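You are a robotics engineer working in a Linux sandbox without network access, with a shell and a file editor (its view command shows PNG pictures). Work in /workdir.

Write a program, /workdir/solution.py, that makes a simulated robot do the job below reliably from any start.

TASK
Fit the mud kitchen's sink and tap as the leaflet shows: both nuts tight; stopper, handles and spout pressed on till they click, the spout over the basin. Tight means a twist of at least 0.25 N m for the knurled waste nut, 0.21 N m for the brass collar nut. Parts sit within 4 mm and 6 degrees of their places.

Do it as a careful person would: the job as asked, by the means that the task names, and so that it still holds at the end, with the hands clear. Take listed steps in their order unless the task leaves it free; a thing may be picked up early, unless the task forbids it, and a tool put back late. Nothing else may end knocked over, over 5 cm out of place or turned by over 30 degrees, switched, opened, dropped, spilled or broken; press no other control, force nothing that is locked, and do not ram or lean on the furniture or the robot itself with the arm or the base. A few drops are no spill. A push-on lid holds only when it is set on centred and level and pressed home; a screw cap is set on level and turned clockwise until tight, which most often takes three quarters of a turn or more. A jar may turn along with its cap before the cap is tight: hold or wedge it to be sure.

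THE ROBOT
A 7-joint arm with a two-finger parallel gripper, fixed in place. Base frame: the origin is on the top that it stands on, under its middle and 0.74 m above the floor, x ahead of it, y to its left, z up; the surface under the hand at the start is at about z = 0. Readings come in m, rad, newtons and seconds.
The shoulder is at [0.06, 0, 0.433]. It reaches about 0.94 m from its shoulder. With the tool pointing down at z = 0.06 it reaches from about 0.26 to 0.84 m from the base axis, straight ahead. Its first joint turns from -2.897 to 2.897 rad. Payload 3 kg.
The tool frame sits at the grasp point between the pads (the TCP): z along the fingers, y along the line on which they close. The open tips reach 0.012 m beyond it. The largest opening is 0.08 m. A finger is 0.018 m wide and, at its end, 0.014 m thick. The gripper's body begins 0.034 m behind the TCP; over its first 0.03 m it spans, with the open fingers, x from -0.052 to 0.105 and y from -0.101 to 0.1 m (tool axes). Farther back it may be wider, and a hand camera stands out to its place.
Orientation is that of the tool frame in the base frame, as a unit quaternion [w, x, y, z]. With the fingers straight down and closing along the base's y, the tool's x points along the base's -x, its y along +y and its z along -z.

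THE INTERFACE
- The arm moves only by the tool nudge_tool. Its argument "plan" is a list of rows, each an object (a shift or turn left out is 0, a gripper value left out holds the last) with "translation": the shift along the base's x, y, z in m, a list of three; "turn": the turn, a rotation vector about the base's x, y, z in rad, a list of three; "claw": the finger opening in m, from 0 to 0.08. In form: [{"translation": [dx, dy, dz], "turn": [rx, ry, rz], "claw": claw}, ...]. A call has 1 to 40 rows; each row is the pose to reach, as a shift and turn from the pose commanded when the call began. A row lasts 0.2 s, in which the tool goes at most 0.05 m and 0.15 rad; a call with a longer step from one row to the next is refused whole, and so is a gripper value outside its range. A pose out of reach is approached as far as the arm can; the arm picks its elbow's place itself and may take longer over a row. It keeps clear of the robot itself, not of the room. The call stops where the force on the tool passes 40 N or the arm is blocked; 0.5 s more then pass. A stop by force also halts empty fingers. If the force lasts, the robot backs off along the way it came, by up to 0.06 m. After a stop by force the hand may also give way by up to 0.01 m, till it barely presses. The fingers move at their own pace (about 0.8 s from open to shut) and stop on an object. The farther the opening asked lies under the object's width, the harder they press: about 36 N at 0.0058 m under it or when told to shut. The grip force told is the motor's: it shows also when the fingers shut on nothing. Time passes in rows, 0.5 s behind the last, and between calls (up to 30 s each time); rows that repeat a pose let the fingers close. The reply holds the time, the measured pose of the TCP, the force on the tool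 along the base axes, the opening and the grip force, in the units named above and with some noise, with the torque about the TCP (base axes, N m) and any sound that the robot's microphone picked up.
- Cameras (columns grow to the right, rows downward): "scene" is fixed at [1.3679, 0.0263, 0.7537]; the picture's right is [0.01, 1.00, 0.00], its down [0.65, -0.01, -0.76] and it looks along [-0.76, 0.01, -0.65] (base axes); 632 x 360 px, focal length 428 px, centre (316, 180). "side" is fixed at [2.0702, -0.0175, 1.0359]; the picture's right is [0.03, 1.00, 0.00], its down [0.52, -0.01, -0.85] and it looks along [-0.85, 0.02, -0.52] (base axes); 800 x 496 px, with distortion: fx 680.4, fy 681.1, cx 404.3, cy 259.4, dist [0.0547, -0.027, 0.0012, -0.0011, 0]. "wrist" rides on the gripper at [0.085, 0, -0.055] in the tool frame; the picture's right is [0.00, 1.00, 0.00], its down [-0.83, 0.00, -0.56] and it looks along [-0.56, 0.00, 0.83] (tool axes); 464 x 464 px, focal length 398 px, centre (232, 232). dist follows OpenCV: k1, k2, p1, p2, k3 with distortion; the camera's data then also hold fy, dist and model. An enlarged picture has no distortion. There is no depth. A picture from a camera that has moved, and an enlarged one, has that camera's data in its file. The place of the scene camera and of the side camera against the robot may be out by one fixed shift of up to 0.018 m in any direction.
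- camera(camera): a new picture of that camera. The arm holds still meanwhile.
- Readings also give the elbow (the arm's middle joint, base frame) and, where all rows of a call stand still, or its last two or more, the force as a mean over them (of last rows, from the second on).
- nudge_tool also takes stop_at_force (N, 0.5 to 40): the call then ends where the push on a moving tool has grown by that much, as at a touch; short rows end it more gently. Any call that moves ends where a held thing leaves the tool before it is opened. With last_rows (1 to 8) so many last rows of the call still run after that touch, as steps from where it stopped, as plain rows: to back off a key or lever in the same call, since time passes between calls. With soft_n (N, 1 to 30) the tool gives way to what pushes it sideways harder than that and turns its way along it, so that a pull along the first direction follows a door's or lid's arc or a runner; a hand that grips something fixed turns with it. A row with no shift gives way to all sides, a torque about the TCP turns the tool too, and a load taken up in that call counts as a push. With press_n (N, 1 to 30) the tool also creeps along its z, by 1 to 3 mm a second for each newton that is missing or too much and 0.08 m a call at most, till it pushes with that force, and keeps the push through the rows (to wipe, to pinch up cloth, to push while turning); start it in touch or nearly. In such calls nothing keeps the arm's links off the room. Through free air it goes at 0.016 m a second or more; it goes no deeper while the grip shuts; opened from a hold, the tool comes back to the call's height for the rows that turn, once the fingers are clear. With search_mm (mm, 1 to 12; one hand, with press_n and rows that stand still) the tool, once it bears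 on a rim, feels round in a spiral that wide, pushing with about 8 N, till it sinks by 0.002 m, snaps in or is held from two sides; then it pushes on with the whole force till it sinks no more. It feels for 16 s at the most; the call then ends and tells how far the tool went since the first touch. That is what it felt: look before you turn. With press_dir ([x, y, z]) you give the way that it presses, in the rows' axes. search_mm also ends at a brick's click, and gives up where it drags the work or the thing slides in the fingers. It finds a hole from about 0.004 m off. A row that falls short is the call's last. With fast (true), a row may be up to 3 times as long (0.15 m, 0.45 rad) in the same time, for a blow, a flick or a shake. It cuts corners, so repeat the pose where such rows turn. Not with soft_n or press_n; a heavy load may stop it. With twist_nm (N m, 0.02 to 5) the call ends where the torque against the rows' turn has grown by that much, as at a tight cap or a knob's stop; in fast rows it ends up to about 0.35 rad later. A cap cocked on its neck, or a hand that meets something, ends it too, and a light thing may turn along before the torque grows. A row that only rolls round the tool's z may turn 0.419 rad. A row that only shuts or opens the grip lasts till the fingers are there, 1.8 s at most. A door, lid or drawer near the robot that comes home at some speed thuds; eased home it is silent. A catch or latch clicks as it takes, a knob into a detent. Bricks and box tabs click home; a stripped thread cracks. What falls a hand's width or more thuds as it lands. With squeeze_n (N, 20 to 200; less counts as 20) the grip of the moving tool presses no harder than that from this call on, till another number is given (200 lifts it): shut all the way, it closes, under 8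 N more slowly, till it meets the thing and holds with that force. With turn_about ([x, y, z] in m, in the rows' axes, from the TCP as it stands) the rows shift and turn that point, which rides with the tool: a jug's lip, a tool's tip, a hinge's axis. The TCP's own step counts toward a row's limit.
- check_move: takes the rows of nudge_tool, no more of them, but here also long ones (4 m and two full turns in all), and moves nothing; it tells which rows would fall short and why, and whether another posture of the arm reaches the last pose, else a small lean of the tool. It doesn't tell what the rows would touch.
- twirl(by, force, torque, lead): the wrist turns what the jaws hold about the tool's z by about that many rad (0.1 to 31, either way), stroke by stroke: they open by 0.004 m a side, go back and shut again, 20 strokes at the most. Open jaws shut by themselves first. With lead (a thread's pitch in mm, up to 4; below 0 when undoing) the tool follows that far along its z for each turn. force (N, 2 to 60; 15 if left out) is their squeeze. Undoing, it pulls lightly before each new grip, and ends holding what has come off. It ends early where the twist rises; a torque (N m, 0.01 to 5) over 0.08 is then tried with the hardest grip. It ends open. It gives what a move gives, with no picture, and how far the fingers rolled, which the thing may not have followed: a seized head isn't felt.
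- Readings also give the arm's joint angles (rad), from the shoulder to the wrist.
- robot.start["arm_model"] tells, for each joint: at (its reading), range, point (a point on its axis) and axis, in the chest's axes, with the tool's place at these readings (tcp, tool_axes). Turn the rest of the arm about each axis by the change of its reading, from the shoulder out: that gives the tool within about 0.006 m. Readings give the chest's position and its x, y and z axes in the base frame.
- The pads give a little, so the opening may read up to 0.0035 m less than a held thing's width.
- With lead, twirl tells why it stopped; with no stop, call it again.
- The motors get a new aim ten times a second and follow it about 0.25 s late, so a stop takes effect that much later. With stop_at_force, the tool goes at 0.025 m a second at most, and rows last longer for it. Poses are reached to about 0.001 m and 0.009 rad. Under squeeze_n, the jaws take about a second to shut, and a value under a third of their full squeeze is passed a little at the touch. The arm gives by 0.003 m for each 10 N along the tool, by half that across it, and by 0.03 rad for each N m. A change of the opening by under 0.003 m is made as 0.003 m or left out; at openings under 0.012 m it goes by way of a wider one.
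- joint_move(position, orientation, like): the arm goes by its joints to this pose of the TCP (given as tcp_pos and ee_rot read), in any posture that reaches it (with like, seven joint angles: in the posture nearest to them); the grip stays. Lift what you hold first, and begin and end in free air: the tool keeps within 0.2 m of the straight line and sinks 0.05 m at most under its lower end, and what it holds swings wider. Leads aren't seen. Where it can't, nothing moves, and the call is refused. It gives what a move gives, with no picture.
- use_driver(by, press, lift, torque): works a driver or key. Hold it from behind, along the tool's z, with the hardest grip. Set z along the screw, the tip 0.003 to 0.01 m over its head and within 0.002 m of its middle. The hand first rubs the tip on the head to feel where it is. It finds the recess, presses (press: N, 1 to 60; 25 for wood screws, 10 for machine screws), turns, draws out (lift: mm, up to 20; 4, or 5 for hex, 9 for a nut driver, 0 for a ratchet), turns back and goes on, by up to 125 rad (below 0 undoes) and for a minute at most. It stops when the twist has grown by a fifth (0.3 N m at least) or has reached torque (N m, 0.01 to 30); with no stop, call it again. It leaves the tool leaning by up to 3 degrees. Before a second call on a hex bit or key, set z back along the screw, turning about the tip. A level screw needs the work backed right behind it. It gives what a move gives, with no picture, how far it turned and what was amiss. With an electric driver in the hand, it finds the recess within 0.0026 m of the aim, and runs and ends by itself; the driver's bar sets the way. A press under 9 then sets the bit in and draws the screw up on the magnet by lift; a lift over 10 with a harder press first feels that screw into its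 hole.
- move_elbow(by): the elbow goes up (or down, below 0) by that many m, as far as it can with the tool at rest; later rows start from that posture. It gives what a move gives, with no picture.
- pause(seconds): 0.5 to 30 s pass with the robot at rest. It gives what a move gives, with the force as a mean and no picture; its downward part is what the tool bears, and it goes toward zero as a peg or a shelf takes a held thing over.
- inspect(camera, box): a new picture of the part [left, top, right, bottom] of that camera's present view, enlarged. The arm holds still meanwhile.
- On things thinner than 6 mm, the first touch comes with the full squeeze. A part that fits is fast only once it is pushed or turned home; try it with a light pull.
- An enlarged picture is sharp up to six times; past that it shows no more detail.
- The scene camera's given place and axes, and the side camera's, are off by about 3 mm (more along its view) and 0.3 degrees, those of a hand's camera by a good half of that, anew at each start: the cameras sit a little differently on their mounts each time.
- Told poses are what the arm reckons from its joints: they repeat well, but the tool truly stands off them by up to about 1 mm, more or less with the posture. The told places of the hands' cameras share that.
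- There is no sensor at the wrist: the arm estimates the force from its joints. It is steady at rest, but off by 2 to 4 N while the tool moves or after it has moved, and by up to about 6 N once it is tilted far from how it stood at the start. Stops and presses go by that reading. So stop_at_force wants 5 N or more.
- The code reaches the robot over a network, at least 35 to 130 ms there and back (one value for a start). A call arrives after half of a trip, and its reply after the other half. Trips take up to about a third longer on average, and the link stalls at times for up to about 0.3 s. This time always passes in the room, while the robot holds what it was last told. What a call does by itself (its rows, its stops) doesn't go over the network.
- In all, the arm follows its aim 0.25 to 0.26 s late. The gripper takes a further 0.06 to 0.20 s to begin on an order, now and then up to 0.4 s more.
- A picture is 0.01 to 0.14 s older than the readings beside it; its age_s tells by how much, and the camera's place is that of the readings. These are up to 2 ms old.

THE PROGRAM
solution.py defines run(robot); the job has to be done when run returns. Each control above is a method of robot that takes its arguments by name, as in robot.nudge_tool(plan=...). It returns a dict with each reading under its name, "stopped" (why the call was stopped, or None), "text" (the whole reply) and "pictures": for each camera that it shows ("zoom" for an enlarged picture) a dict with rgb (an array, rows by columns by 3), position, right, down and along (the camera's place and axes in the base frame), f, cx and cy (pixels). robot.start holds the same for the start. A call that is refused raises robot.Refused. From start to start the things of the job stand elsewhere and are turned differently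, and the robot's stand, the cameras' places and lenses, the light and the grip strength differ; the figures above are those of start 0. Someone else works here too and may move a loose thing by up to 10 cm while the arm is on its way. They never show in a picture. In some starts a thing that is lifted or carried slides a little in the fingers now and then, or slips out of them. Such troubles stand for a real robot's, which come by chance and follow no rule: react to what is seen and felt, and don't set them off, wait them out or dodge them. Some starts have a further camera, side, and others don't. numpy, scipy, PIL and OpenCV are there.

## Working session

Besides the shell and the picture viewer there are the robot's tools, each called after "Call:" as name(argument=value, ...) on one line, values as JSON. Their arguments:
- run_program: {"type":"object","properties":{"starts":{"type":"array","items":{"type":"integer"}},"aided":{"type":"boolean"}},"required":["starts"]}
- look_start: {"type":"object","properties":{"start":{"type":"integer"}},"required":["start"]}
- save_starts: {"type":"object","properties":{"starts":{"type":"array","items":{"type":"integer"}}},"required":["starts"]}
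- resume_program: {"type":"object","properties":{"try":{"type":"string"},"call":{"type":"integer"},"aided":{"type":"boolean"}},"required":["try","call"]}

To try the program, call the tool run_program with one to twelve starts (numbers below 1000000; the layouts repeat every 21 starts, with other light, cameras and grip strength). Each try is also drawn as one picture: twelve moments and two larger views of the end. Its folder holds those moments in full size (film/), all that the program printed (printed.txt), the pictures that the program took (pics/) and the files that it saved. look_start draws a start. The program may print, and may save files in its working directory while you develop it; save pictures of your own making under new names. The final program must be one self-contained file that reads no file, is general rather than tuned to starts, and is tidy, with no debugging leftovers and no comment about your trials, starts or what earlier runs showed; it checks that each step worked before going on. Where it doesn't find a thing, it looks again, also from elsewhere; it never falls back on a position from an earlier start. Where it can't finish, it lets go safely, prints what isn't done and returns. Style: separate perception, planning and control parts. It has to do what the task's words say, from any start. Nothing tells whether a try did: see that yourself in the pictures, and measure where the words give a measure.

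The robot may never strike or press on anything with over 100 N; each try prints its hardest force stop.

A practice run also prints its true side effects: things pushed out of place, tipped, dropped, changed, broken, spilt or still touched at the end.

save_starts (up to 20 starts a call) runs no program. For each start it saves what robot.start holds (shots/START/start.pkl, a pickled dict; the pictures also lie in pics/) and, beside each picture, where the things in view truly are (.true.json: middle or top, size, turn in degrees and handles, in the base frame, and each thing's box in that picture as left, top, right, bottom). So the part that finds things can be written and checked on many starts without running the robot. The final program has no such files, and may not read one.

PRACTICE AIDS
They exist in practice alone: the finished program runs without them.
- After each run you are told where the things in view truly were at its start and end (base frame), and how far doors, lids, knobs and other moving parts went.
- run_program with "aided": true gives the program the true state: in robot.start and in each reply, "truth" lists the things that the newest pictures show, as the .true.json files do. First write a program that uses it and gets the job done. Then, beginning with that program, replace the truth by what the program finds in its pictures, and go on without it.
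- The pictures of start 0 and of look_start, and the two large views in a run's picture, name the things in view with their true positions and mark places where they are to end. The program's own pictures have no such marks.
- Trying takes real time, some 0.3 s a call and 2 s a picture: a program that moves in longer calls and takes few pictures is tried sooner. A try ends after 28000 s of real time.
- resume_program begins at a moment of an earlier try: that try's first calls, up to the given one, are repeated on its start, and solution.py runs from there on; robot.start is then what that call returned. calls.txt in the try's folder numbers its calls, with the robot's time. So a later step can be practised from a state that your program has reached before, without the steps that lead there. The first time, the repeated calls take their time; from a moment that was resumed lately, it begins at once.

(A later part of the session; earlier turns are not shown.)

```bash
cd /workdir; cat src/h_job.py
```

```text
# ======================================================================================
# The job
# ======================================================================================

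ATTEMPTS = 10
TRIES_PER_GRIP = 2
TOUCH = 7                 # the growth of the force that counts as a touch
SNAG = 15                 # and as being caught
ROOM = 0.04               # the clearance at which the fingers and the elbow may move freely
FEELING_PUSH = 10         # with which a part that has missed its seat feels for it
FEELING_WIDTH = 3         # mm
RAKING_PUSH = 8
THREAD_LEAD = 1.5         # mm
THREAD_PUSH = 10
PRESSES = (12, 20, 26, 30)
TIGHT_FIT = 28            # the most that the gasket is pushed with
# Where along the gasket, the hand's yaw, the opening, and from which height to which (mm).
GASKET_PUSHES = ((0, np.pi / 2, 0.034, 135, 120.3), (0.032, 0, 0.004, 124, 112), (-0.032, 0, 0.004, 119, 112))
# How far a part may be off its expected pose at the first look before a grip, and at the second.
ON_TABLE = (0.006, 0.006, 0, 0, 0, 0.08), (0.002, 0.002, 0, 0, 0, 0.02)
ON_SEAT = (0.0012, 0.0012, 0.003, 0.03, 0.03, 0.1), (0.0005, 0.0005, 0.001, 0.01, 0.01, 0.02)
SURVEY_SPOTS = ((-0.08, -0.33), (-0.2, 0.0), (-0.06, 0.3))
SPARE_SPOTS = ((0.05, -0.35), (-0.22, -0.45), (-0.2, 0.3), (0.05, 0.35), (-0.1, 0.5))


class Fitter:
    def __init__(self, robot):
        self.hand, self.planner, self.scene = Hand(robot), Planner(robot.start), Scene()
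        self.held = None          # the name of the part in the fingers
        self.grip = None          # the tool's pose in that part's frame
        self.first_grip = None    # what that was when the part was taken
        self.tries = 0            # how often the part has been brought to its seat in this grip

    # ---- moving and looking ----

    def travel(self, goal, opening=None):
        """Goes to the goal by a free way. The fingers narrow at once, and widen where there is room."""
        hand, planner = self.hand, self.planner
        hand.aim, solids = hand.tool, self.scene.solids(self.held)
        if opening is not None and opening < hand.opening:
            hand.fingers(opening)
        load = carry(inv(self.grip), SHAPES[self.held].skin()) if self.held else NO_LOAD
        skin = hand_skin(hand.opening, load if opening is None else hand_skin(opening))
        postures, gaps = planner.route(hand.aim, hand.joints, goal, skin, solids)
        tools = planner.arm.forward(postures)[0]
        tools[-1] = goal
        roomy = np.flatnonzero(gaps >= ROOM)
        if not planner.is_followed(postures, solids):
            for index in hops(postures):
                if not hand.swing(tools[index], postures[index]):
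                    hand.glide(tools[index])
        elif len(roomy):
            first, last = roomy[0] if opening is not None else 0, roomy[-1] + 1
            hand.follow(tools[:first], gaps)
            hand.follow(tools[first:last], gaps[first:], opening)
            if abs(hand.joints[2] - postures[last - 1, 2]) > 0.25:      # the elbow has drifted aside
                hand.swing(hand.aim, postures[last - 1])
            hand.follow(tools[last:], gaps[last:])
        else:
            hand.follow(tools, gaps)
        if opening is not None:
            hand.fingers(opening)

    def view(self, target, distance, bearing=None, slant=0.0):
        self.travel(self.planner.viewpoint(self.hand.aim, self.hand.mount, target, distance, self.scene.solids(),
                                           self.scene.screens(), bearing, slant), 0.08)
        return self.hand.look()

    def views(self, targets, *viewpoint):
        """Pictures of those of the targets that can be looked at."""
        for target in targets:
            try:
                yield self.view(target, *viewpoint)
            except Trouble as trouble:
                print(f"a view is left out: {trouble}")

    def survey(self):
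        """Finds the worktop, the leaflet and the parts, and calibrates the camera on the way."""
        scene, hand = self.scene, self.hand
        sweep = [radius * heading(np.radians(angle)) for radius in (0.52, 0.68)
                 for angle in (30, 0, -35, 60, -65, 95, -95)]
        worktop = next((frame for frame in map(find_worktop, self.views(sweep, 0.58)) if frame is not None), None)
        if worktop is None:
            raise Trouble("the worktop is not to be seen")
        scene.set_worktop(worktop)

        overview = list(self.views([spot(worktop, *at) for at in SURVEY_SPOTS], 0.56))
        leaflet, support = find_leaflet(overview, worktop)
        note("leaflet", support, leaflet)
        if support < 0.5:
            overview += self.views([spot(worktop, -0.25, y) for y in (-0.25, 0.25)], 0.62)
            leaflet, support = find_leaflet(overview, worktop)
        scene.others["leaflet"] = LEAFLET.solids_at(leaflet)
        scene.others["unexplored"] = [box((-2000, 2000), (-2000, 2000), (0, 135))]

        middle = spot(worktop, -0.07, 0, DECK * MM)
        around = [self.view(middle, 0.27, yaw_of(worktop) + k * np.pi / 2, 0.55) for k in range(4)]
        worktop, hand.mount = calibrate(around + overview, worktop, hand.mount)
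        note("calibrated", worktop, hand.mount)
        scene.set_worktop(worktop)

        missing = [name for name in PARTS if not scene.find_handed_out(name, overview)]
        for view in self.views([spot(worktop, *at) for at in SPARE_SPOTS if missing], 0.45):
            missing = [name for name in missing if not scene.find_handed_out(name, [view])]
            if not missing:
                break
        del scene.others["unexplored"]

    def search(self, name):
        """Looks for a part afresh: on its seat or in the basin if it was last there, then round
        where it was, then all over the table."""
        scene = self.scene
        scene.lose(name)
        near = [scene.last_seen[name] * (1, 1, 0)] if name in scene.last_seen else []
        if near and apart(near[0], place(scene.seat(name))) < 0.04 and self.inspect(name):
            return
        if near and apart(near[0], place(scene.worktop)) < 0.1 and self.look_into_basin(name):
            return
        examined = []
        for view in self.views(near + [spot(scene.worktop, *at) for at in SURVEY_SPOTS + SPARE_SPOTS], 0.45):
            if name == "gasket":      # the board may have been moved, with the spout on it
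                scene.find_handed_out("spout", [view])
            for lead in scene.leads(name, view)[:3]:
                if all(apart(lead, other) > 0.025 for other in examined):
                    examined.append(lead)
                    if self.examine(name, lead):
                        return
        raise Trouble(f"the {name} is not to be seen")

    def examine(self, name, target):
        """Looks at a place from three sides, to see whether the part lies there and how."""
        distance, outward = 0.18 + 1.7 * SHAPES[name].ball[1], self.planner.arm.azimuth(target)
        views = []
        for turn in (-2, 0, 2):
            views += self.views([target], distance, outward + turn, 0.5)
        return len(views) > 1 and self.scene.find_stray(name, target, views)

    def look_into_basin(self, name):
        """Steel on steel shows only by its edges."""
        scene = self.scene
        if name != "waste nut":
            return False
        floor = scene.seat("seal")
        view = self.view(place(floor), 0.25)
        scene.parts[name] = floor
        if not scene.confirm(name, [view], (0.004, 0.004, 0.002, 0.1, 0.1, 0), (0.045, 0.045, 0, 0, 0, 0)):
            del scene.parts[name]
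        return name in scene.parts

    # ---- taking, carrying and letting go ----

    def take(self, name, planners):
        """Closes the fingers on a part, wherever it is by then, in the first grip that one of the
        planners finds. Returns which of them it was."""
        scene, hand, part = self.scene, self.hand, PARTS[name]
        for _ in range(4):
            plans = ((planner, planner(hand.aim, scene, name)) for planner in planners)
            planner, grip = next((plan for plan in plans if plan[1] is not None), (None, None))
            if grip is None:
                self.rake(name)
                raise Trouble(f"the {name} could not be gripped where it lay")
            far, near = ON_SEAT if scene.is_set_on(name) else ON_TABLE
            planned = scene.parts[name] @ grip
            try:
                self.travel(planned @ pose(-APPROACH * UP), part.opening * MM)
            except Trouble:
                self.planner.shunned.append(planned)
                raise
            if not scene.is_still_there(name, hand.look(), far):
                scene.lose(name)
                raise Trouble(f"the {name} is no longer where it was")
            tool = scene.parts[name] @ grip
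            if norm(place(tool) - place(planned)) > 0.004:
                continue
            hand.glide(tool @ pose(-0.04 * UP), 0.01)
            stopped = hand.line(tool, 0.005, stop_at_force=TOUCH + 3)
            if stopped or not scene.is_still_there(name, hand.look(), near):
                self.planner.shunned.append(tool)
                hand.glide(tool @ pose(-APPROACH * UP), 0.008)
                continue
            if apart(place(scene.parts[name] @ grip), place(hand.tool)) > 1.2 * MM:
                hand.aim = hand.tool
                hand.glide(scene.parts[name] @ grip, 0.004)
            hand.fingers(part.width * MM if name == "seal" else 0)
            self.held, self.tries = name, 0
            self.grip = self.first_grip = settled(name, inv(scene.parts[name]) @ hand.tool)
            self.check_hold()
            return planner
        scene.lose(name)
        raise Trouble(f"the fingers do not get at the {name}")

    def rake(self, name):
        """Drags a loose part into the open with the fingertips."""
        scene, hand = self.scene, self.hand
        tools = None if scene.is_set_on(name) else self.planner.rake(hand.aim, scene, name)
        if tools:
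            way = place(tools[1]) - place(tools[0])
            self.travel(shifted(tools[0], LIFT * UP), 0.004)
            hand.sink(LIFT + 3 * MM, TOUCH, 0.003)
            hand.line(shifted(hand.aim, way), 0.003, press_n=RAKING_PUSH, press_dir=(-UP).tolist())
            hand.aim = hand.tool
            hand.rise(LIFT)
            scene.parts[name] = shifted(scene.parts[name], way)
        scene.lose(name)

    def check_hold(self, view=None):
        """Empty fingers shut. They are not shut on the soft seal, so that it has to be seen."""
        name, frame = self.held, self.hand.tool @ inv(self.grip)
        self.scene.parts[name] = frame
        if self.hand.opening < 2 * MM or name == "seal" and view and colour_share(SHAPES[name], frame, view) < 0.25:
            self.held = None
            self.scene.lose(name)
            raise Trouble(f"the {name} is not in the fingers")

    def measure_hold(self):
        """Sees how the part sits in the fingers."""
        name, view = self.held, self.hand.look()
        self.check_hold(view)
        frame = self.scene.parts[name] = view.tool @ inv(self.first_grip)
        if name == "seal":
            self.scene.parts[name] = frame @ level((0, 0, 0), yaw_of(self.first_grip))
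            seen = self.scene.confirm(name, [view], (0.004, 0.0003, 0.001, 0, 0.03, 0), (0.005, 0, 0.003, 0, 0.1, 0),
                                      view.tool, SQUEEZED_SEAL)
        else:
            roll = 0.12 if name == "spout" else 0.04
            seen = self.scene.confirm(name, [view], (0.003, 0.001, 0.003, 0.03, 0.06, 0.02),
                                      (0.007, 0.001, 0.007, roll, 0.15, 0.03), view.tool)
        if not seen:
            raise Trouble(f"the {name} is not seen in the fingers")
        self.scene.parts[name] = without_depth_error(SHAPES[name], self.scene.parts[name], self.first_grip, view)
        self.grip = inv(self.scene.parts[name]) @ view.tool

    def release(self, name):
        """Opens the fingers, if they hold the part, and draws them back."""
        hand = self.hand
        if self.held:
            hand.ease()
            self.held, self.scene.parts[name] = None, hand.tool @ inv(self.grip)
            opening = min(PARTS[name].opening * MM, hand.opening + 0.03)
            if hand.opening < opening:
                sag = (opening - hand.opening) / 2 * abs(hand.aim[2, 1])
                hand.run([shifted(hand.aim, sag * UP)] * 4, opening)
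            away = UP if name == "basin" else -hand.aim[:3, 2]
            if hand.line(shifted(hand.aim, 0.05 * away), 0.005, stop_at_force=SNAG):
                raise Trouble(f"the fingers are caught at the {name}")

    def set_down(self):
        """Sets the held part on a free spot of the table, as nearly upright as the grip allows."""
        name, hand = self.held, self.hand
        tool = self.planner.rest(hand.aim, self.scene, name, self.grip)
        if tool is None:
            raise Trouble(f"there is no room to set the {name} down")
        self.travel(shifted(tool, LIFT * UP))
        self.check_hold()
        self.set_down_here(LIFT + MM)

    def set_down_here(self, depth=0.4):
        name, hand = self.held, self.hand
        hand.sink(depth, TOUCH, 0.003)
        note("set down", name, unrest(name, hand.tool @ inv(self.grip)), tilt_of(hand.tool), hand.tool @ inv(self.grip) @ (0, 0, 0, 1))
        self.release(name)
        self.scene.lose(name)

    def height(self):
        """Of the held part's foot over the table, in mm."""
        return (inv(self.scene.worktop) @ self.hand.tool @ inv(self.grip))[2, 3] / MM

    def set_on(self, name):
        """Carries the held part over its seat, lines it up and lowers it until it rests."""
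        scene, hand, part = self.scene, self.hand, PARTS[name]
        seat = self.planner.seat(hand.aim, scene, name, self.grip) if self.tries < TRIES_PER_GRIP else None
        if seat is None:
            self.set_down()
            raise Trouble(f"the {name} cannot be brought to its seat in this grip")
        self.tries += 1

        def tool_at(height):
            return shifted(seat, (height - part.set_on) * MM * UP) @ self.grip

        self.travel(tool_at(part.over + HOVER / MM))
        self.measure_hold()
        if self.planner.best_seat(hand.aim, scene, name, self.grip, [seat], -2 * MM) is None:
            raise Trouble(f"the {name} has moved in the fingers")
        if hand.lower(tool_at(part.entry + 1.5), ((part.over - part.entry) * MM + HOVER) / 4.4, TOUCH):
            depth = (self.height() - part.set_on + (0 if name == "seal" else 7)) * MM
            if name == "basin":     # the outer finger has to stay above the deck
                depth = carry(hand.tool, hand_skin(hand.opening))[:, 2].min() - (DECK + 3) * MM
            hand.sink(min(depth, headroom(hand.tool, scene.solids(name)) + MM), TOUCH)
        if self.height() > part.set_on + 3 and name not in ("seal", "gasket") and is_upright(name, self.grip):
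            hand.feel_in(FEELING_PUSH, FEELING_WIDTH)
        scene.parts[name] = hand.tool @ inv(self.grip)
        note("set on", name, self.height(), place(inv(seat) @ scene.parts[name]) / MM)
        if self.height() > part.set_on + 3:
            raise Trouble(f"the {name} does not go onto its seat")

    # ---- fixing ----

    def hold_upright(self, name):
        """Holds a part that is set on with the tool on its axis."""
        if not (self.held and is_upright(name, self.grip)):
            self.release(name)
            self.take(name, [self.planner.grip_to_fix])
            self.hand.aim = self.hand.tool
            self.hand.glide(self.true_to_seat(name, self.height()), 0.002)

    def true_to_seat(self, name, height):
        """The tool's pose that has the held part on the axis of its seat, at that height."""
        seat, period = self.scene.seat(name, height), SHAPES[name].period
        turn = yaw_of(inv(seat) @ self.hand.tool @ inv(self.grip))
        return seat @ level((0, 0, 0), turn - wrap(turn, period) if period else turn) @ self.grip

    def screw(self, name):
        part = PARTS[name]
        self.hold_upright(name)
        for force in sorted({part.preload, THREAD_PUSH}, reverse=True):
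            self.hand.press(force)
        for _ in range(6):
            stopped = self.hand.twirl(part.torque, THREAD_LEAD)
            if stopped:
                break
        note("screwed", name, self.height(), stopped)
        self.release(name)
        if "torque asked" not in str(stopped):
            raise Trouble(f"the {name} is not tight")

    def click(self, name):
        self.hold_upright(name)
        for force in PRESSES:
            self.hand.press(force)
            if self.hand.clicks:
                break
        note("clicked", name, self.height(), force, self.hand.clicks)
        self.release(name)
        if not self.hand.clicks:
            raise Trouble(f"the {name} has not clicked")

    def flatten(self, name):
        """The gasket is a tight fit. It is guided past the stems' shoulders by its middle and
        then pushed down with the fingertips: astride the post, and last on either side of it."""
        scene, hand = self.scene, self.hand
        if self.held or scene.offset(name)[1] > 0.022:
            self.hold_upright(name)
            lowest = GASKET_PUSHES[0][-1] - self.grip[2, 3] / MM
            hand.lower(self.true_to_seat(name, max(114, lowest)), 0.002, TIGHT_FIT)
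            note("pushed", self.height())
            self.measure_hold()
            if scene.offset(name)[1] > 0.024 or scene.offset(name)[2] > 0.08:
                raise Trouble("the gasket sticks on the stems")
            self.release(name)
        for along, yaw, opening, start, end in GASKET_PUSHES:
            tools = [scene.seat(name, 175) @ hand_down((along, 0, 0), yaw + turn) for turn in (0, np.pi)]
            above = self.planner.nearest(hand.aim, tools, hand_skin(opening), scene.solids(name))
            self.travel(above, opening)
            hand.sink((175 - start) * MM, TOUCH, 0.005)
            hand.lower(shifted(above, (end - 175) * MM * UP), 0.003, TIGHT_FIT)
            note("flatten", hand.tool[2, 3], hand.push)
            hand.glide(above, 0.012)
        scene.parts[name] = scene.seat(name)

    def centre(self, name):
        """Lets the basin drop in. If it lies on top of the drain, pushes it over from inside."""
        scene, hand = self.scene, self.hand
        if self.held:
            return self.release(name)
        way = place(scene.seat(name)) - place(scene.parts[name])
        frame = level(place(scene.worktop), np.arctan2(way[1], way[0]))
        tools = [frame @ hand_down((0.045, 0, 0.135), yaw) for yaw in (0, np.pi)]
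        above = self.planner.nearest(hand.aim, tools, hand_skin(0.004), scene.solids())
        self.travel(above, 0.004)
        hand.sink(0.021, TOUCH)
        hand.line(shifted(hand.aim, 0.024 * frame[:3, 0]), 0.002, stop_at_force=12)
        hand.glide(above, 0.006)

    # ---- the steps ----

    def inspect(self, name):
        """Looks whether a part is on its seat, and how it sits there."""
        part, scene = PARTS[name], self.scene
        seat = scene.seat(name, (part.seat[2] + part.set_on) / 2)
        distance = 0.3 if name in ("basin", "gasket", "bridge", "spout") else 0.2
        view = self.view(spot(seat, z=SHAPES[name].top / 2), distance, slant=0.6)
        scene.parts[name] = seat
        rise = ((part.set_on - part.seat[2]) / 2 + 3) * MM
        if not scene.confirm(name, [view], (0.003, 0.003, 0.004, 0.05, 0.05, 0.05), (0.003, 0.003, rise, 0, 0, 0)):
            scene.lose(name)
            return False
        note("inspect", name, scene.offset(name))
        return True

    def attempt(self, name):
        """Fits the part. One that has fallen over or lies awkwardly is only set down properly.
        Returns whether the part is home."""
        scene, planner = self.scene, self.planner
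        if name not in scene.parts:
            self.search(name)
        if not self.held and not scene.is_set_on(name):
            purpose = self.take(name, [planner.grip_to_set_on, planner.grip_to_set_down])
            self.hand.rise(LIFT)
            self.hand.clicks = 0
            if purpose == planner.grip_to_set_down:
                self.set_down()
                return False
            self.measure_hold()
        if self.held:
            self.set_on(name)
        getattr(self, PARTS[name].fixing)(name)
        return self.inspect(name) and scene.is_home(name)

    def install(self, name):
        troubled = False
        for _ in range(ATTEMPTS):
            try:
                if troubled:
                    self.recover()
                troubled = False
                if self.attempt(name):
                    return
            except Trouble as trouble:
                print(f"{trouble}; trying again")
                troubled = self.held is not None or not troubled
        raise Trouble(f"the {name} could not be fitted")

    def recover(self):
        """Lifts the hand clear. A part that sits badly in the fingers is set down."""
        self.hand.yield_to_force()
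        self.hand.line(shifted(self.hand.aim, 0.04 * UP), 0.005, stop_at_force=TIGHT_FIT)
        if self.held:
            try:
                self.measure_hold()
            except Trouble as trouble:
                print(trouble)
                if self.held:
                    self.set_down()

    def give_up(self):
        """Leaves the hand empty and clear of the work. A held part is set down on the table or,
        failing that, on whatever is under it."""
        for step in (self.recover, self.set_down, self.set_down_here):
            try:
                if self.held or step == self.recover:
                    step()
            except Trouble as trouble:
                print(trouble)


def run(robot):
    fitter, to_do = Fitter(robot), list(PARTS)
    try:
        fitter.survey()
        while to_do:
            fitter.install(to_do[0])
            print(f"the {to_do.pop(0)} is fitted")
    except Trouble as trouble:
        print(f"{trouble}; not done: {', '.join(to_do)}")
        fitter.give_up()
```

```bash
cd /workdir; cat src/a_geometry.py src/b_world.py
```

```text
"""Fits the mud kitchen's sink and tap in the order of the leaflet.

Geometry    poses, solids and the shapes of the parts, the worktop and the robot
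Perception  finds shapes in the wrist camera's pictures, by colour first and then by edges
Planning    chooses grips, viewpoints and paths that are in reach and clear of things
Control     moves the arm and the fingers and takes the pictures
The job     the steps of the leaflet, each one checked before the next begins

Poses are 4 x 4 matrices; units are metres, radians and newtons unless a name says otherwise.
"""
import itertools
from dataclasses import dataclass, field
from functools import cached_property

import cv2
import numpy as np
from scipy.ndimage import gaussian_filter1d
from scipy.optimize import least_squares
from scipy.spatial.transform import Rotation

# ======================================================================================
# Geometry
# ======================================================================================

MM = 0.001
EX, EY, UP = np.eye(3)
inv = np.linalg.inv
norm = np.linalg.norm


class Trouble(Exception):
    """Something did not go as planned; the step may look afresh and try again."""


def pose(shift=(0, 0, 0), turn=(0, 0, 0)):
    matrix = np.eye(4)
    matrix[:3, :3] = cv2.Rodrigues(np.array(turn, float))[0]
    matrix[:3, 3] = shift
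    return matrix


def poses(changes):
    """A stack of poses from rows of six numbers: a shift and a turn."""
    matrices = np.tile(np.eye(4), (len(changes), 1, 1))
    matrices[:, :3, :3], matrices[:, :3, 3] = Rotation.from_rotvec(changes[:, 3:]).as_matrix(), changes[:, :3]
    return matrices


def level(position, yaw=0.0):
    return pose(position, (0, 0, yaw))


def place(frame):
    return frame[..., :3, 3]


def shifted(frame, shift):
    return pose(shift) @ frame


def carry(frame, points):
    """The points, given in the frame (or in each of a stack of frames), in the outer frame."""
    return points @ np.swapaxes(frame[..., :3, :3], -1, -2) + frame[..., None, :3, 3]


def spot(frame, x=0.0, y=0.0, z=0.0):
    return (frame @ (x, y, z, 1))[:3]


def turn_between(first, second):
    return Rotation.from_matrix(second[:3, :3] @ first[:3, :3].T).as_rotvec()


def blend(first, second, share):
    """The pose that lies this share of the way from the first to the second."""
    result = pose(turn=share * turn_between(first, second)) @ first
    result[:3, 3] = place(first) + share * (place(second) - place(first))
    return result


def yaw_of(frame):
    return np.arctan2(frame[1, 0], frame[0, 0])


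def tilt_of(frame):
    return np.arccos(min(1.0, abs(frame[2, 2])))


def wrap(angle, period=2 * np.pi):
    return (angle + period / 2) % period - period / 2


def unit(vectors):
    return vectors / np.maximum(norm(vectors, axis=-1, keepdims=True), 1e-12)


def heading(angle):
    return np.stack([np.cos(angle), np.sin(angle), np.zeros_like(angle)], -1)


def apart(first, second):
    """The level distance between two points."""
    return norm((np.asarray(first) - second)[..., :2], axis=-1)


def hand_down(position, yaw=0.0, pitch=0.0, roll=0.0):
    """A tool pose with the fingers down and the camera looking along the yaw.

    Pitch leans the hand away from its camera's side, roll leans it towards a finger."""
    upright = level(position, yaw) @ np.diag([-1.0, 1, -1, 1])
    return upright @ pose(turn=(roll, 0, 0)) @ pose(turn=(0, pitch, 0))


@dataclass
class Solid:
    """A box, widened all round its z axis by a radius and drilled along it by a bore."""
    low: np.ndarray
    high: np.ndarray
    radius: float = 0.0
    bore: float = 0.0
    frame: np.ndarray = field(default_factory=pose)

    def at(self, frame):
        return Solid(self.low, self.high, self.radius, self.bore, frame @ self.frame)

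    def ball(self):
        """The middle and the radius of a ball that holds the solid."""
        half = (self.high - self.low) / 2
        return spot(self.frame, *(self.low + half)), np.hypot(norm(half[:2]) + self.radius, half[2])

    def corners(self):
        rim = self.radius * heading(np.arange(12) * np.pi / 6)
        corners = np.array(list(itertools.product(*zip(self.low, self.high))))
        return carry(self.frame, (corners[:, None] + rim).reshape(-1, 3))

    def distance(self, points):
        local = (points - place(self.frame)) @ self.frame[:3, :3]
        x, y, z = np.moveaxis(np.maximum(self.low - local, local - self.high), -1, 0)
        side = np.hypot(x.clip(0), y.clip(0)) + np.maximum(x, y).clip(max=0) - self.radius
        if self.bore:
            side = np.maximum(side, self.bore - np.hypot(local[..., 0], local[..., 1]))
        return np.hypot(side.clip(0), z.clip(0)) + np.maximum(side, z).clip(max=0)

    def skin(self, pitch):
        """Points on the solid, about a pitch apart."""
        def span(low, high):
            return np.linspace(low, high, 1 + int(np.ceil((high - low) / pitch)))

        if self.radius:
            rings = [r * heading(span(0, 2 * np.pi * r) / r) for r in span(max(self.bore, MM), self.radius)]
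            points = np.vstack([np.vstack(rings) + z * UP for z in span(self.low[2], self.high[2])])
        else:
            points = np.array(list(itertools.product(*map(span, self.low, self.high))))
        points = carry(self.frame, points)
        return points[np.abs(self.distance(points)) < 0.1 * MM]


def box(xs, ys, zs, bore=0.0):
    """A box from three ranges in mm."""
    low, high = np.sort([xs, ys, zs]).T * MM
    return Solid(low, high, bore=bore * MM)


def drum(radius, zs, bore=0.0, at=(0, 0)):
    """An upright cylinder or ring, in mm."""
    return Solid(UP * zs[0] * MM, UP * zs[1] * MM, radius * MM, bore * MM, pose(np.r_[at, 0] * MM))


def rod(radius, start, end):
    """A cylinder between two points, in mm."""
    along = np.subtract(end, start)
    turn = Rotation.align_vectors([along], [UP])[0].as_rotvec()
    return drum(radius, (0, norm(along))).at(pose(np.multiply(start, MM), turn))


def distance_to(solids, points, within):
    """Each point's distance from the nearest solid, as far as it lies under `within`."""
    flat = points.reshape(-1, 3)
    nearest = np.full(len(flat), float(within))
    low, high = flat.min(0), flat.max(0)
    for solid in solids:
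        middle, reach = solid.ball()
        if norm(middle - middle.clip(low, high)) < reach + within:
            near = np.flatnonzero(((flat - middle) ** 2).sum(1) < (reach + within) ** 2)
            nearest[near] = np.minimum(nearest[near], solid.distance(flat[near]))
    return nearest.reshape(points.shape[:-1])


# An edge is a list of rows: a point, the direction there and, for a tube's outline, its radius.

def circle(radius, z, at=(0, 0), tube=0.0):
    angles = np.linspace(0, 2 * np.pi, int(np.clip(4 * radius, 24, 120)), endpoint=False)
    return np.c_[(radius * heading(angles) + (*at, z)) * MM, heading(angles + np.pi / 2), 0 * angles + tube * MM]


def line(*corners, tube=0.0, pitch=3.0):
    rows = []
    for start, end in zip(corners, corners[1:]):
        along = np.subtract(end, start)
        count = int(np.clip(norm(along) / pitch, 1, 40))
        rows += [[*(start + along * (i + 0.5) / count) * MM, *unit(along), tube * MM] for i in range(count)]
    return np.array(rows)


def frame_edges(xs, ys, z, tube=0.0):
    return line(*[(xs[i], ys[j], z) for i, j in ((0, 0), (1, 0), (1, 1), (0, 1), (0, 0))], tube=tube)


@dataclass
class Shape:
    """What a thing looks like, with the origin in the middle of its foot."""
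    solids: list
    edges: list
    colour: str = ""
    top: float = 0.0          # height of the face that shows its colour
    period: float = 0.0       # the turn after which it looks the same; 0 for round things
    reversible: bool = False  # it is the same either way up

    def solids_at(self, frame):
        return [solid.at(frame) for solid in self.solids]

    def edges_at(self, frame):
        return [np.c_[carry(frame, rows[:, :3]), rows[:, 3:6] @ frame[:3, :3].T, rows[:, 6]] for rows in self.edges]

    def skin(self, pitch=8 * MM):
        return np.vstack([solid.skin(pitch) for solid in self.solids])

    def surface(self, count):
        """So many points spread over the outside, and the outward directions there."""
        skin = self.skin(2 * MM)
        skin = skin[np.random.default_rng(0).permutation(len(skin))[:8 * count]]
        probes = skin[:, None] + 0.3 * MM * np.vstack([np.eye(3), -np.eye(3)])
        depths = distance_to(self.solids, probes, MM)
        outer = depths.max(1) > 0.15 * MM
        return skin[outer][:count], unit(depths[:, :3] - depths[:, 3:])[outer][:count]

    @cached_property
    def ball(self):
        """The shape's middle, and how far it reaches from there."""
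        skin = self.skin()
        middle = (skin.min(0) + skin.max(0)) / 2
        return middle, norm(skin - middle, axis=1).max()

    def squared(self, frame):
        """Of the poses that look the same, one with z upwards and, if it is round, with y level."""
        if self.reversible and frame[2, 2] < 0:
            frame = frame @ pose(self.top * UP, np.pi * EX)
        if not self.period:
            frame = frame @ level((0, 0, 0), np.arctan2(frame[2, 1], frame[2, 0]))
        return frame


STEM_PITCH = 58
HOLES = (-STEM_PITCH, 0, STEM_PITCH)


def nut_shape(radius, bore, height, colour):
    """A knurled ring whose rims are chamfered."""
    solids = [drum(radius - 0.3, (1, height - 0.8), bore + 0.2), drum(radius - 1, (0, height), bore + 1.2)]
    rims = ((radius - 0.8, height), (radius, height - 0.8), (bore + 1, height), (bore, height - 1), (radius - 0.2, 1))
    return Shape(solids, [circle(r, z) for r, z in rims], colour, height * MM, reversible=True)


def plate_solids(zs, bores, inset=0.0):
    """The gasket or the bridge: a bar with a hole for each of the three stems."""
    spans = ((inset - 22, 29), (-29, 29), (-29, 22 - inset))
    return [box(xs, (inset - 19, 19 - inset), zs, bore + inset).at(pose((x * MM, 0, 0)))
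            for x, xs, bore in zip(HOLES, spans, bores)]


def gasket_shape():
    """Of its rounded edges only the outline shows."""
    bores, heights = (7, 9.9, 7), (1.1, 3.9)
    edges = [frame_edges((-78.9, 78.9), (-17.9, 17.9), z, tube=1.1) for z in heights]
    edges += [circle(bore + 1.1, z, (x, 0), tube=1.1) for x, bore in zip(HOLES, bores) for z in heights]
    return Shape(plate_solids(heights, bores) + plate_solids((0, 5), bores, 0.9), edges, "black", 0.005, np.pi, True)


def bridge_shape():
    """Its holes are chamfered."""
    bores = (6.7, 9.7, 6.7)
    edges = [frame_edges((-80, 80), (-19, 19), z) for z in (0, 20)]
    edges += [circle(r, z, (x, 0)) for x, bore in zip(HOLES, bores) for r, z in ((bore + 1.1, 20), (bore, 18.9))]
    return Shape(plate_solids((0, 20), np.add(bores, 0.55)), edges, "steel", 0.02, np.pi, True)


def handle_shape(colour):
    """A hub with a cross of four arms, whose edges are rounded."""
    corners = [(y, z) for y in (-3.5, 3.5) for z in (17, 22.5)]
    arm = [((11, *corner), (20, *corner)) for corner in corners]
    arm += [((20, *corners[i]), (20, *corners[j])) for i, j in ((0, 1), (1, 3), (3, 2), (2, 0))]
    edges = [line(*carry(level((0, 0, 0), k * np.pi / 2), np.array(ends)), tube=2, pitch=1.5)
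             for k in range(4) for ends in arm]
    solids = [drum(10.8, (0, 11)), drum(9.5, (11, 24)), drum(8.7, (24, 26)),
              box((-21.3, 21.3), (-4.8, 4.8), (15.7, 23.9)), box((-4.8, 4.8), (-21.3, 21.3), (15.7, 23.9))]
    return Shape(solids, edges + [circle(11, 1), circle(9, 26)], colour, 0.024, np.pi / 2)


def spout_shape():
    """The origin is under the socket and the nozzle lies along +x."""
    bend = np.linspace(0, np.pi / 2, 5)
    path = ([(0, 0, 31)] + [(37 - 37 * np.cos(a), 0, 70.5 + 37 * np.sin(a)) for a in bend]
            + [(67 + 18 * np.sin(a), 0, 89.5 + 18 * np.cos(a)) for a in bend] + [(85, 0, 73)])
    solids = [drum(11.7, (0, 19)), drum(8.5, (19, 31)), drum(9, (60, 72), at=(85, 0))]
    edges = [line(*path, tube=8), line((0, 0, 1), (0, 0, 18), tube=12, pitch=1.5),
             line((85, 0, 61), (85, 0, 71), tube=9.3, pitch=1.5), circle(12, 0), circle(12, 19.3),
             circle(9, 28.5), circle(9.3, 60, (85, 0)), circle(9.3, 72, (85, 0))]
    return Shape(solids + [rod(7.6, a, b) for a, b in zip(path, path[1:])], edges, "steel", 0.112, 2 * np.pi)


SHAPES = {
    "basin": Shape([drum(90.7, (59, 60.5), 80), drum(80, (45, 59), 77), drum(76.5, (30, 45), 73.5),
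                    drum(73, (15, 30), 70), drum(69, (2.5, 15), 66), drum(65, (0, 2.5), 13.5)],
                   [circle(91, 60.2), circle(79.5, 60), circle(13.3, 2)], "steel", 0.06),
    "seal": Shape([drum(24, (1, 3), 13.2), drum(23.1, (0, 4), 14.1)],
                  [circle(r, z, tube=1.1) for r in (22.9, 14.3) for z in (1.1, 2.9)], "red", 0.004, reversible=True),
    "waste nut": nut_shape(23, 12.3, 18, "steel"),
    "stopper": Shape([drum(8.5, (0, 7)), drum(16.6, (7, 11.8)), drum(7.4, (11.8, 26)), drum(5.6, (26, 29))],
                     [circle(17, 7.3), circle(16.8, 12), circle(5.9, 29),
                      line((0, 0, 13), (0, 0, 26), tube=7.7, pitch=1.5)], "black", 0.012),
    "gasket": gasket_shape(),
    "bridge": bridge_shape(),
    "collar nut": nut_shape(16, 9.25, 13, "brass"),
    "red handle": handle_shape("red"),
    "blue handle": handle_shape("blue"),
    "spout": spout_shape(),
}

# Between the fingers, which close along its y, the seal is oval.
SQUEEZED_SEAL = Shape(SHAPES["seal"].solids, [rows * (1, 0.94, 1, 1, 1, 1, 1) for rows in SHAPES["seal"].edges],
                      "red", 0.004)

# The seal is handed out on a wooden rest, the gasket and the spout on a wooden board.
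REST_HEIGHT = {"seal": 0.0154, "gasket": 0.020, "spout": 0.0104}
SEAL_REST = [drum(50, (0, 8)), drum(30, (8, 16))]
BOARD = [box((-105, 105), (-50, 50), (0, 10))] + [box((x - 4, x + 4), (-7, 48), (10, 20)) for x in (-10, 50)]
SPOUT_ON_BOARD = pose((-0.081, -0.028, REST_HEIGHT["spout"]), (0, 0.03, 0))
BOARD_WITH_SPOUT = Shape(
    BOARD + SHAPES["spout"].solids_at(SPOUT_ON_BOARD),
    [frame_edges((-105, 105), (-50, 50), 10)] + SHAPES["spout"].edges_at(SPOUT_ON_BOARD),
    "no table", 0.01, 2 * np.pi)

# The leaflet leans back from its front edge, which lies along y; it faces +x.
LEAFLET_TOP = (-153, 265)
LEAFLET = Shape(
    [box((-193, 0), (-210, 210), (0, 6))]
    + [box((-193 + 30 * k / 8, LEAFLET_TOP[0] * k / 8 - 6), (-210, 210), (33 * k, 33 * k + 33)) for k in range(8)],
    [line((0, -210, 0), (0, 210, 0), (LEAFLET_TOP[0], 210, LEAFLET_TOP[1]),
          (LEAFLET_TOP[0], -210, LEAFLET_TOP[1]), (0, -210, 0))], period=2 * np.pi)


# The worktop's frame: the origin is on the table under the drain, x points to the front
# and y to the side of the blue dot.
DECK = 94
STEM_LINE = -136
DOTS = {"red": -100, "blue": 100}
DOT_RADIUS = 7.8
DECK_X, DECK_Y = (-174, 106), (-160, 160)
STEMS = (-STEM_PITCH, STEM_PITCH)

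WORKTOP = Shape(
    [box(DECK_X, DECK_Y, (76, DECK), bore=81.5), box(DECK_X, DECK_Y, (0, 76), bore=100),
     drum(26, (0, 35.5)), drum(12, (35.5, 51)), drum(8, (DECK, 116), at=(STEM_LINE, 0)),
     drum(9, (116, 135), at=(STEM_LINE, 0)), drum(6, (135, 151), at=(STEM_LINE, 0))]
    + [drum(r, zs, at=(STEM_LINE, y)) for y in STEMS for r, zs in ((6, (DECK, 124)), (4, (124, 134)))]
    + [drum(DOT_RADIUS, (DECK, DECK + 0.1), at=(STEM_LINE, y)) for y in DOTS.values()],
    [circle(DOT_RADIUS, DECK, (STEM_LINE, y)) for y in DOTS.values()]
    + [line((STEM_LINE, y, 98), (STEM_LINE, y, 121), tube=6) for y in STEMS]
    + [line((STEM_LINE, y, 125), (STEM_LINE, y, 133), tube=4, pitch=1) for y in STEMS]
    + [line((STEM_LINE, 0, 137), (STEM_LINE, 0, 150), tube=6, pitch=1)]
    + [circle(81.5, DECK), circle(26, 35.5), circle(8.7, 51), frame_edges(DECK_X, DECK_Y, DECK)])


@dataclass
class Part:
    """Where a part belongs and how it is held, in mm. Heights are those of its foot."""
    seat: tuple               # its place at the end, in the worktop's frame
    over: float               # the top of what it goes over or into
    entry: float              # where the close fit begins
    set_on: float             # how far down it goes without force
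    grip: float               # the TCP's height above its foot
    opening: float            # of the fingers before they shut on it
    width: float              # that the fingers read when they hold it
    fixing: str = "release"
    turn: float = 0.0         # of its seat against the worktop
    torque: float = 0.0       # N m, with a margin over what counts as tight
    preload: float = 10.0     # the push that brings a nut down to its thread
    cant: float = 0.0         # it goes in tipped away from the fingers by this angle


PARTS = {
    "basin": Part((0, 0, 36), DECK, 63, 59, 46.5, 45, 4.5, "centre", cant=0.1),
    "seal": Part((0, 0, 38.5), 51, 51, 50, 13.3, 65, 43.4),
    "waste nut": Part((0, 0, 43), 51, 52, 51, 21, 62, 44, "screw", torque=0.35, preload=26),
    "stopper": Part((0, 0, 54), 61, 61, 55.5, 27, 48, 14.5, "click"),
    "gasket": Part((STEM_LINE, 0, DECK), 151, 135, 132, 6, 56, 37, "flatten", np.pi / 2),
    "bridge": Part((STEM_LINE, 0, 99), 151, 135, 99, 23, 60, 37.5, turn=np.pi / 2),
    "collar nut": Part((STEM_LINE, 0, 119), 151, 135, 128, 14, 50, 30.5, "screw", torque=0.3),
    "red handle": Part((STEM_LINE, STEMS[0], 122), 134, 134, 123.5, 20, 60, 32, "click"),
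    "blue handle": Part((STEM_LINE, STEMS[1], 122), 134, 134, 123.5, 20, 60, 32, "click"),
    "spout": Part((STEM_LINE, 0, 134.5), 151, 151, 136, 83, 50, 15, "click"),
}

PLATES = ("gasket", "bridge")

TABLE = box((-2000, 2000), (-2000, 2000), (-50, 0))
ROBOT_STAND = [box((-210, 149), (-130, 221), (66, 103)), drum(85, (0, 520), at=(60, 0)),
               drum(38, (0, 1200), at=(-170, 170))]

# The hand, in the tool's frame: body, counterweight, camera with its arm, flange with its lug, cable.
HAND = [box((-19, 19), (-102, 102), (-106, -34)), box((-52, -19), (-16, 16), (-82, -46)),
        box((75, 111), (-18, 18), (-85, -49)), box((19, 75), (-12, 12), (-100, -70)),
        drum(47, (-150, -106)), box((-33, 33), (-103, -30), (-150, -106)), box((-15, 15), (45, 107), (-128, -85))]


def finger_solids(opening):
    """The two fingers in the tool's frame."""
    half = opening / MM / 2
    return [box((-wide, wide), (side * (half + inner), side * (half + outer)), zs) for side in (-1, 1)
            for wide, inner, outer, zs in ((9.5, 0, 14.5, (-7, 12)), (10, 3, 20, (-22, -7)),
                                           (10.5, 3, 25.5, (-35, -22)))]
```

```bash
cd /workdir; cat src/c_perception.py
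```

```text
# ======================================================================================
# Perception
# ======================================================================================

def ramp(value, low, high):
    return np.clip((value - low) / (high - low), 0, 1)


class View:
    """A wrist picture with the tool's pose; `mount` is the camera's pose on the tool."""

    def __init__(self, picture, tool, opening, mount):
        self.rgb = picture["rgb"]
        self.focal, self.centre = picture["f"], np.array([picture["cx"], picture["cy"]])
        self.tool, self.opening, self.camera = tool, opening, tool @ mount
        self.size = np.array(self.rgb.shape[1::-1])
        self.tone = cv2.GaussianBlur(np.log(self.rgb.astype(np.float32) + 25), (0, 0), 0.7)

    def project(self, points, camera=None):
        camera = self.camera if camera is None else camera
        local = (points - place(camera)) @ camera[:3, :3]
        return self.centre + self.focal * local[..., :2] / np.maximum(local[..., 2:], MM)

    def holds(self, pixels, border=3):
        return ((pixels > border) & (pixels < self.size - border)).all(-1)

    def on_level(self, pixels, height):
        """The points at that height which the pixels show."""
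        rays = np.insert((pixels - self.centre) / self.focal, 2, 1, axis=-1) @ self.camera[:3, :3].T
        return place(self.camera) + rays * (height - self.camera[2, 3]) / np.minimum(rays[..., 2:], -0.1)

    def pixel_size(self, points):
        return norm(points - place(self.camera), axis=-1) / self.focal

    @staticmethod
    def sample(image, pixels):
        """The image's values at a two-dimensional array of pixel places."""
        return cv2.remap(image, (pixels - 0.5).astype(np.float32), None, cv2.INTER_LINEAR,
                         borderMode=cv2.BORDER_REPLICATE)

    def sees(self, points, solids):
        """Which of the points lie in the picture and are not hidden by solids or fingers."""
        rays = unit(place(self.camera) - points)
        steps = np.r_[0, 0.5, np.arange(2, 30, 2), np.arange(30, 150, 4)] * MM
        way = points[:, None] + steps[:, None] * rays[:, None]
        hidden = (distance_to(solids, way, MM) < -0.2 * MM).any(1)
        pixels = self.project(points)
        return self.holds(pixels) & ~hidden & (self.sample(self.finger_mask(), pixels[None])[0] < 0.1)

    def covered(self, solids, frame):
        """The pixels that the solids of a thing at that pose cover."""
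        mask = np.zeros(self.rgb.shape[:2], np.uint8)
        for solid in solids:
            corners = carry(frame, solid.corners())
            if carry(inv(self.camera), corners)[:, 2].min() > 0:
                cv2.fillConvexPoly(mask, cv2.convexHull(self.project(corners).clip(-9000, 9000).astype(np.int32)), 1)
        return cv2.dilate(mask, np.ones((5, 5))) > 0

    def foreign(self, things):
        """How much each pixel differs from the usual tone of the known thing that it shows, from 0 to 1."""
        tone = self.tone - 0.85 * self.tone.mean(-1, keepdims=True)
        result, left = np.ones(tone.shape[:2], np.float32), np.ones(tone.shape[:2], bool)
        for solids in sorted(things, key=lambda solids: -max(solid.corners()[:, 2].max() for solid in solids)):
            area = self.covered(solids, pose()) & left
            if area.any():
                result[area] = ramp(norm(tone[area] - np.median(tone[area], 0), axis=1), 0.1, 0.22)
                left &= ~area
        return result

    def finger_mask(self):
        return self.covered(finger_solids(self.opening), self.tool).astype(np.float32)

    def table_mask(self):
        """The pixels within the table's outline."""
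        table = cv2.morphologyEx((self.colour("table") > 0.5).astype(np.uint8), cv2.MORPH_OPEN, np.ones((9, 9)))
        if table.any():
            cv2.fillConvexPoly(table, cv2.convexHull(cv2.findNonZero(table)), 1)
        return table > 0

    def colour(self, name):
        """How well each pixel matches the named colour, from 0 to 1."""
        rgb = cv2.GaussianBlur(self.rgb.astype(np.float32), (0, 0), 0.6) + 8
        red, blue = np.log(rgb[..., 0] / rgb[..., 1]), np.log(rgb[..., 2] / rgb[..., 1])
        bright = rgb.max(-1)
        plain = ramp(red, -0.42, -0.22) * ramp(red, 0.4, 0.2) * ramp(np.abs(blue), 0.36, 0.2)
        return {
            "red": lambda: ramp(red, 0.45, 0.7),
            "blue": lambda: ramp(blue, 0.22, 0.42),
            "brass": lambda: ramp(blue, -0.2, -0.55) * ramp(red, 0.65, 0.45),
            "steel": lambda: plain * ramp(bright, 45, 75),
            "black": lambda: ramp(red, -0.45, -0.25) * ramp(red, 0.45, 0.25) * ramp(bright, 85, 60),
            "no table": lambda: 1 - self.colour("table"),
            "table": lambda: ramp(red, -0.2, -0.4) * ramp(blue, 0.36, 0.22),
        }[name]().astype(np.float32)


class Outline:
    """The edges of a shape that one view shows, when the shape stands about at a pose."""

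    def __init__(self, shape, frame, view, screens=()):
        rows = np.vstack(shape.edges)
        points, ways, tube = rows[:, :3], rows[:, 3:6], rows[:, 6:]
        side = tube * unit(np.cross(ways, points - place(inv(frame) @ view.camera)))
        both = tube[:, 0] > 0
        points = np.vstack([points + side, (points - side)[both]])
        ways = np.vstack([ways, ways[both]])
        seen = view.sees(carry(frame, points), shape.solids_at(frame) + list(screens))
        self.view, self.points, self.ways = view, points[seen], ways[seen]

    def __len__(self):
        return len(self.points)

    def pixels(self, frame):
        return self.view.project(carry(frame, self.points))

    def normals(self, frame):
        along = unit(self.view.project(carry(frame, self.points + 0.1 * MM * self.ways)) - self.pixels(frame))
        return along[..., ::-1] * (-1, 1)

    def strength(self, frames, gap):
        """How clearly each point lies on an edge (0 to 1), for each of a stack of poses."""
        pixels, normals = self.pixels(frames), gap * self.normals(frames)
        step = norm(self.view.sample(self.view.tone, pixels + normals)
                    - self.view.sample(self.view.tone, pixels - normals), axis=-1)
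        return step ** 2 / (step ** 2 + EDGE_STEP ** 2)

    def match(self, frame, reach):
        """For each point the best edge within `reach` pixels: its place, normal and weight."""
        pixels, normals = self.pixels(frame), self.normals(frame)
        offsets = np.arange(-reach - 2, reach + 2.1, 0.5)
        profile = self.view.sample(self.view.tone, pixels[:, None] + offsets[:, None] * normals[:, None])
        slope = 6 * norm(gaussian_filter1d(profile, 1.2, axis=1, order=1, mode="nearest"), axis=-1)
        peaks = (slope[:, 1:-1] > slope[:, :-2]) & (slope[:, 1:-1] >= slope[:, 2:])
        merit = peaks * np.sqrt(slope[:, 1:-1]) * np.exp(-(offsets[1:-1] / reach) ** 2)
        rows, best = np.arange(len(self)), merit.argmax(1) + 1
        left, peak, right = (slope[rows, best + k] for k in (-1, 0, 1))
        offset = offsets[best] + (0.25 * (left - right) / np.minimum(left - 2 * peak + right, -1e-6)).clip(-0.5, 0.5)
        weight = peaks[rows, best - 1] * peak ** 2 / (peak ** 2 + EDGE_STEP ** 2)
        return pixels + offset[:, None] * normals, normals, weight


EDGE_STEP = 0.15          # the change of log colour across an edge that counts as half clear
DOUBT = 0.04              # a pose away from the expected one has to fit better by this much


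def outlines_of(shape, frame, views, screens=()):
    return [outline for view in views if len(outline := Outline(shape, frame, view, screens)) >= 12]


def moved(frame, pivot, change):
    """The frame after a shift and a turn (six numbers) in the pivot's axes, about its origin."""
    return pivot @ pose(change[:3], change[3:]) @ inv(pivot) @ frame


def refine(shape, frame, views, leeway, pivot, screens=(), reaches=(6, 4, 2.5, 2)):
    """Draws the shape's edges onto the pictures' edges.

    `leeway` says how far it may well shift and turn in the pivot's axes. Returns the pose
    and the share of its edges that the pictures bear out."""
    leeway = np.asarray(leeway, float)
    free = np.flatnonzero(leeway)
    scaled, support = np.zeros(len(free)), 0.0

    def frame_at(values):
        change = np.zeros(6)
        change[free] = values * leeway[free]
        return moved(frame, pivot, change)

    outlines = outlines_of(shape, frame, views, screens)
    if not outlines:
        return frame, 0.0
    for reach in reaches:
        found = [outline.match(frame_at(scaled), reach) for outline in outlines]
        targets, normals, weights = (np.concatenate(column) for column in zip(*found))

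        def misses(values):
            pixels = np.concatenate([outline.pixels(frame_at(values)) for outline in outlines])
            return ((pixels - targets) * normals).sum(1)

        slopes = np.array([(misses(scaled + 0.01 * e) - misses(scaled)) / 0.01 for e in np.eye(len(free))])
        for _ in range(3):
            miss = misses(scaled)
            trust = weights / (1 + (miss / (0.4 * reach)) ** 2) ** 2 * 30 * len(outlines) / len(miss)
            scaled = scaled - np.linalg.solve((slopes * trust) @ slopes.T + np.eye(len(free)),
                                              (slopes * trust) @ miss + scaled)
        support = np.mean(weights * ramp(np.abs(misses(scaled)), 2.5, 1.2))
    return frame_at(scaled), support


def climb(merit, frames, pivot, spread, shares, tries=50):
    """Moves each of the poses uphill by random steps about the pivot, which is given in their frame.

    The steps are the spread times one share after another. Returns the poses, the best first."""
    random, rows = np.random.default_rng(0), np.arange(len(frames))
    for share in shares:
        steps = random.normal(size=(tries, 6)) * spread * share
        steps[0] = 0
        tried = frames[:, None] @ (pivot @ poses(steps) @ inv(pivot))
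        merits = merit(tried.reshape(-1, 4, 4), share).reshape(-1, tries)
        frames = tried[rows, merits.argmax(1)]
    return frames[np.argsort(-merits.max(1))]


def distinct(frames, alike, count):
    """The first few of the poses of which no two are alike."""
    chosen = []
    for frame in frames:
        if not any(alike(frame, other) for other in chosen):
            chosen.append(frame)
        if len(chosen) == count:
            break
    return np.array(chosen)


def fit(shape, frame, views, leeway, pivot=None, screens=(), search=None):
    """Like `refine`, after a search among the poses out to `search` either way."""
    pivot = level(place(frame), yaw_of(frame)) if pivot is None else pivot
    search = np.asarray(leeway if search is None else search, float)
    outlines = outlines_of(shape, frame, views, screens)
    if not outlines:
        return frame, 0.0
    points = outlines[0].points
    pixel = outlines[0].view.pixel_size(carry(frame, points.mean(0)))[0]
    frames = pivot @ poses(np.random.default_rng(0).uniform(-search, search, (2000, 6))) @ inv(pivot) @ frame
    span = np.median(norm(outlines[0].pixels(frames) - outlines[0].pixels(frame), axis=-1))

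    def merit(stack, share):
        return sum(outline.strength(stack, np.clip(share * span, 1.2, 5)).mean(1) for outline in outlines)

    def alike(first, second):
        return norm(carry(first, points) - carry(second, points), axis=1).mean() < 2 * pixel

    frames = distinct(frames[np.argsort(-merit(frames, 0.2))], alike, 12)
    frames = climb(merit, frames, inv(frame) @ pivot, search, np.geomspace(0.2, 0.02, 8))
    unmoved, support = refine(shape, frame, views, leeway, pivot, screens, (3, 2.5, 2))
    results = [refine(shape, start, views, leeway, pivot, screens, (3, 2.5, 2))
               for start in distinct(frames, alike, 4)]
    best, most = max(results, key=lambda result: result[1])
    return (unmoved, support) if most < support + DOUBT else refine(shape, best, views, leeway, pivot, screens, (2.5, 2))
```

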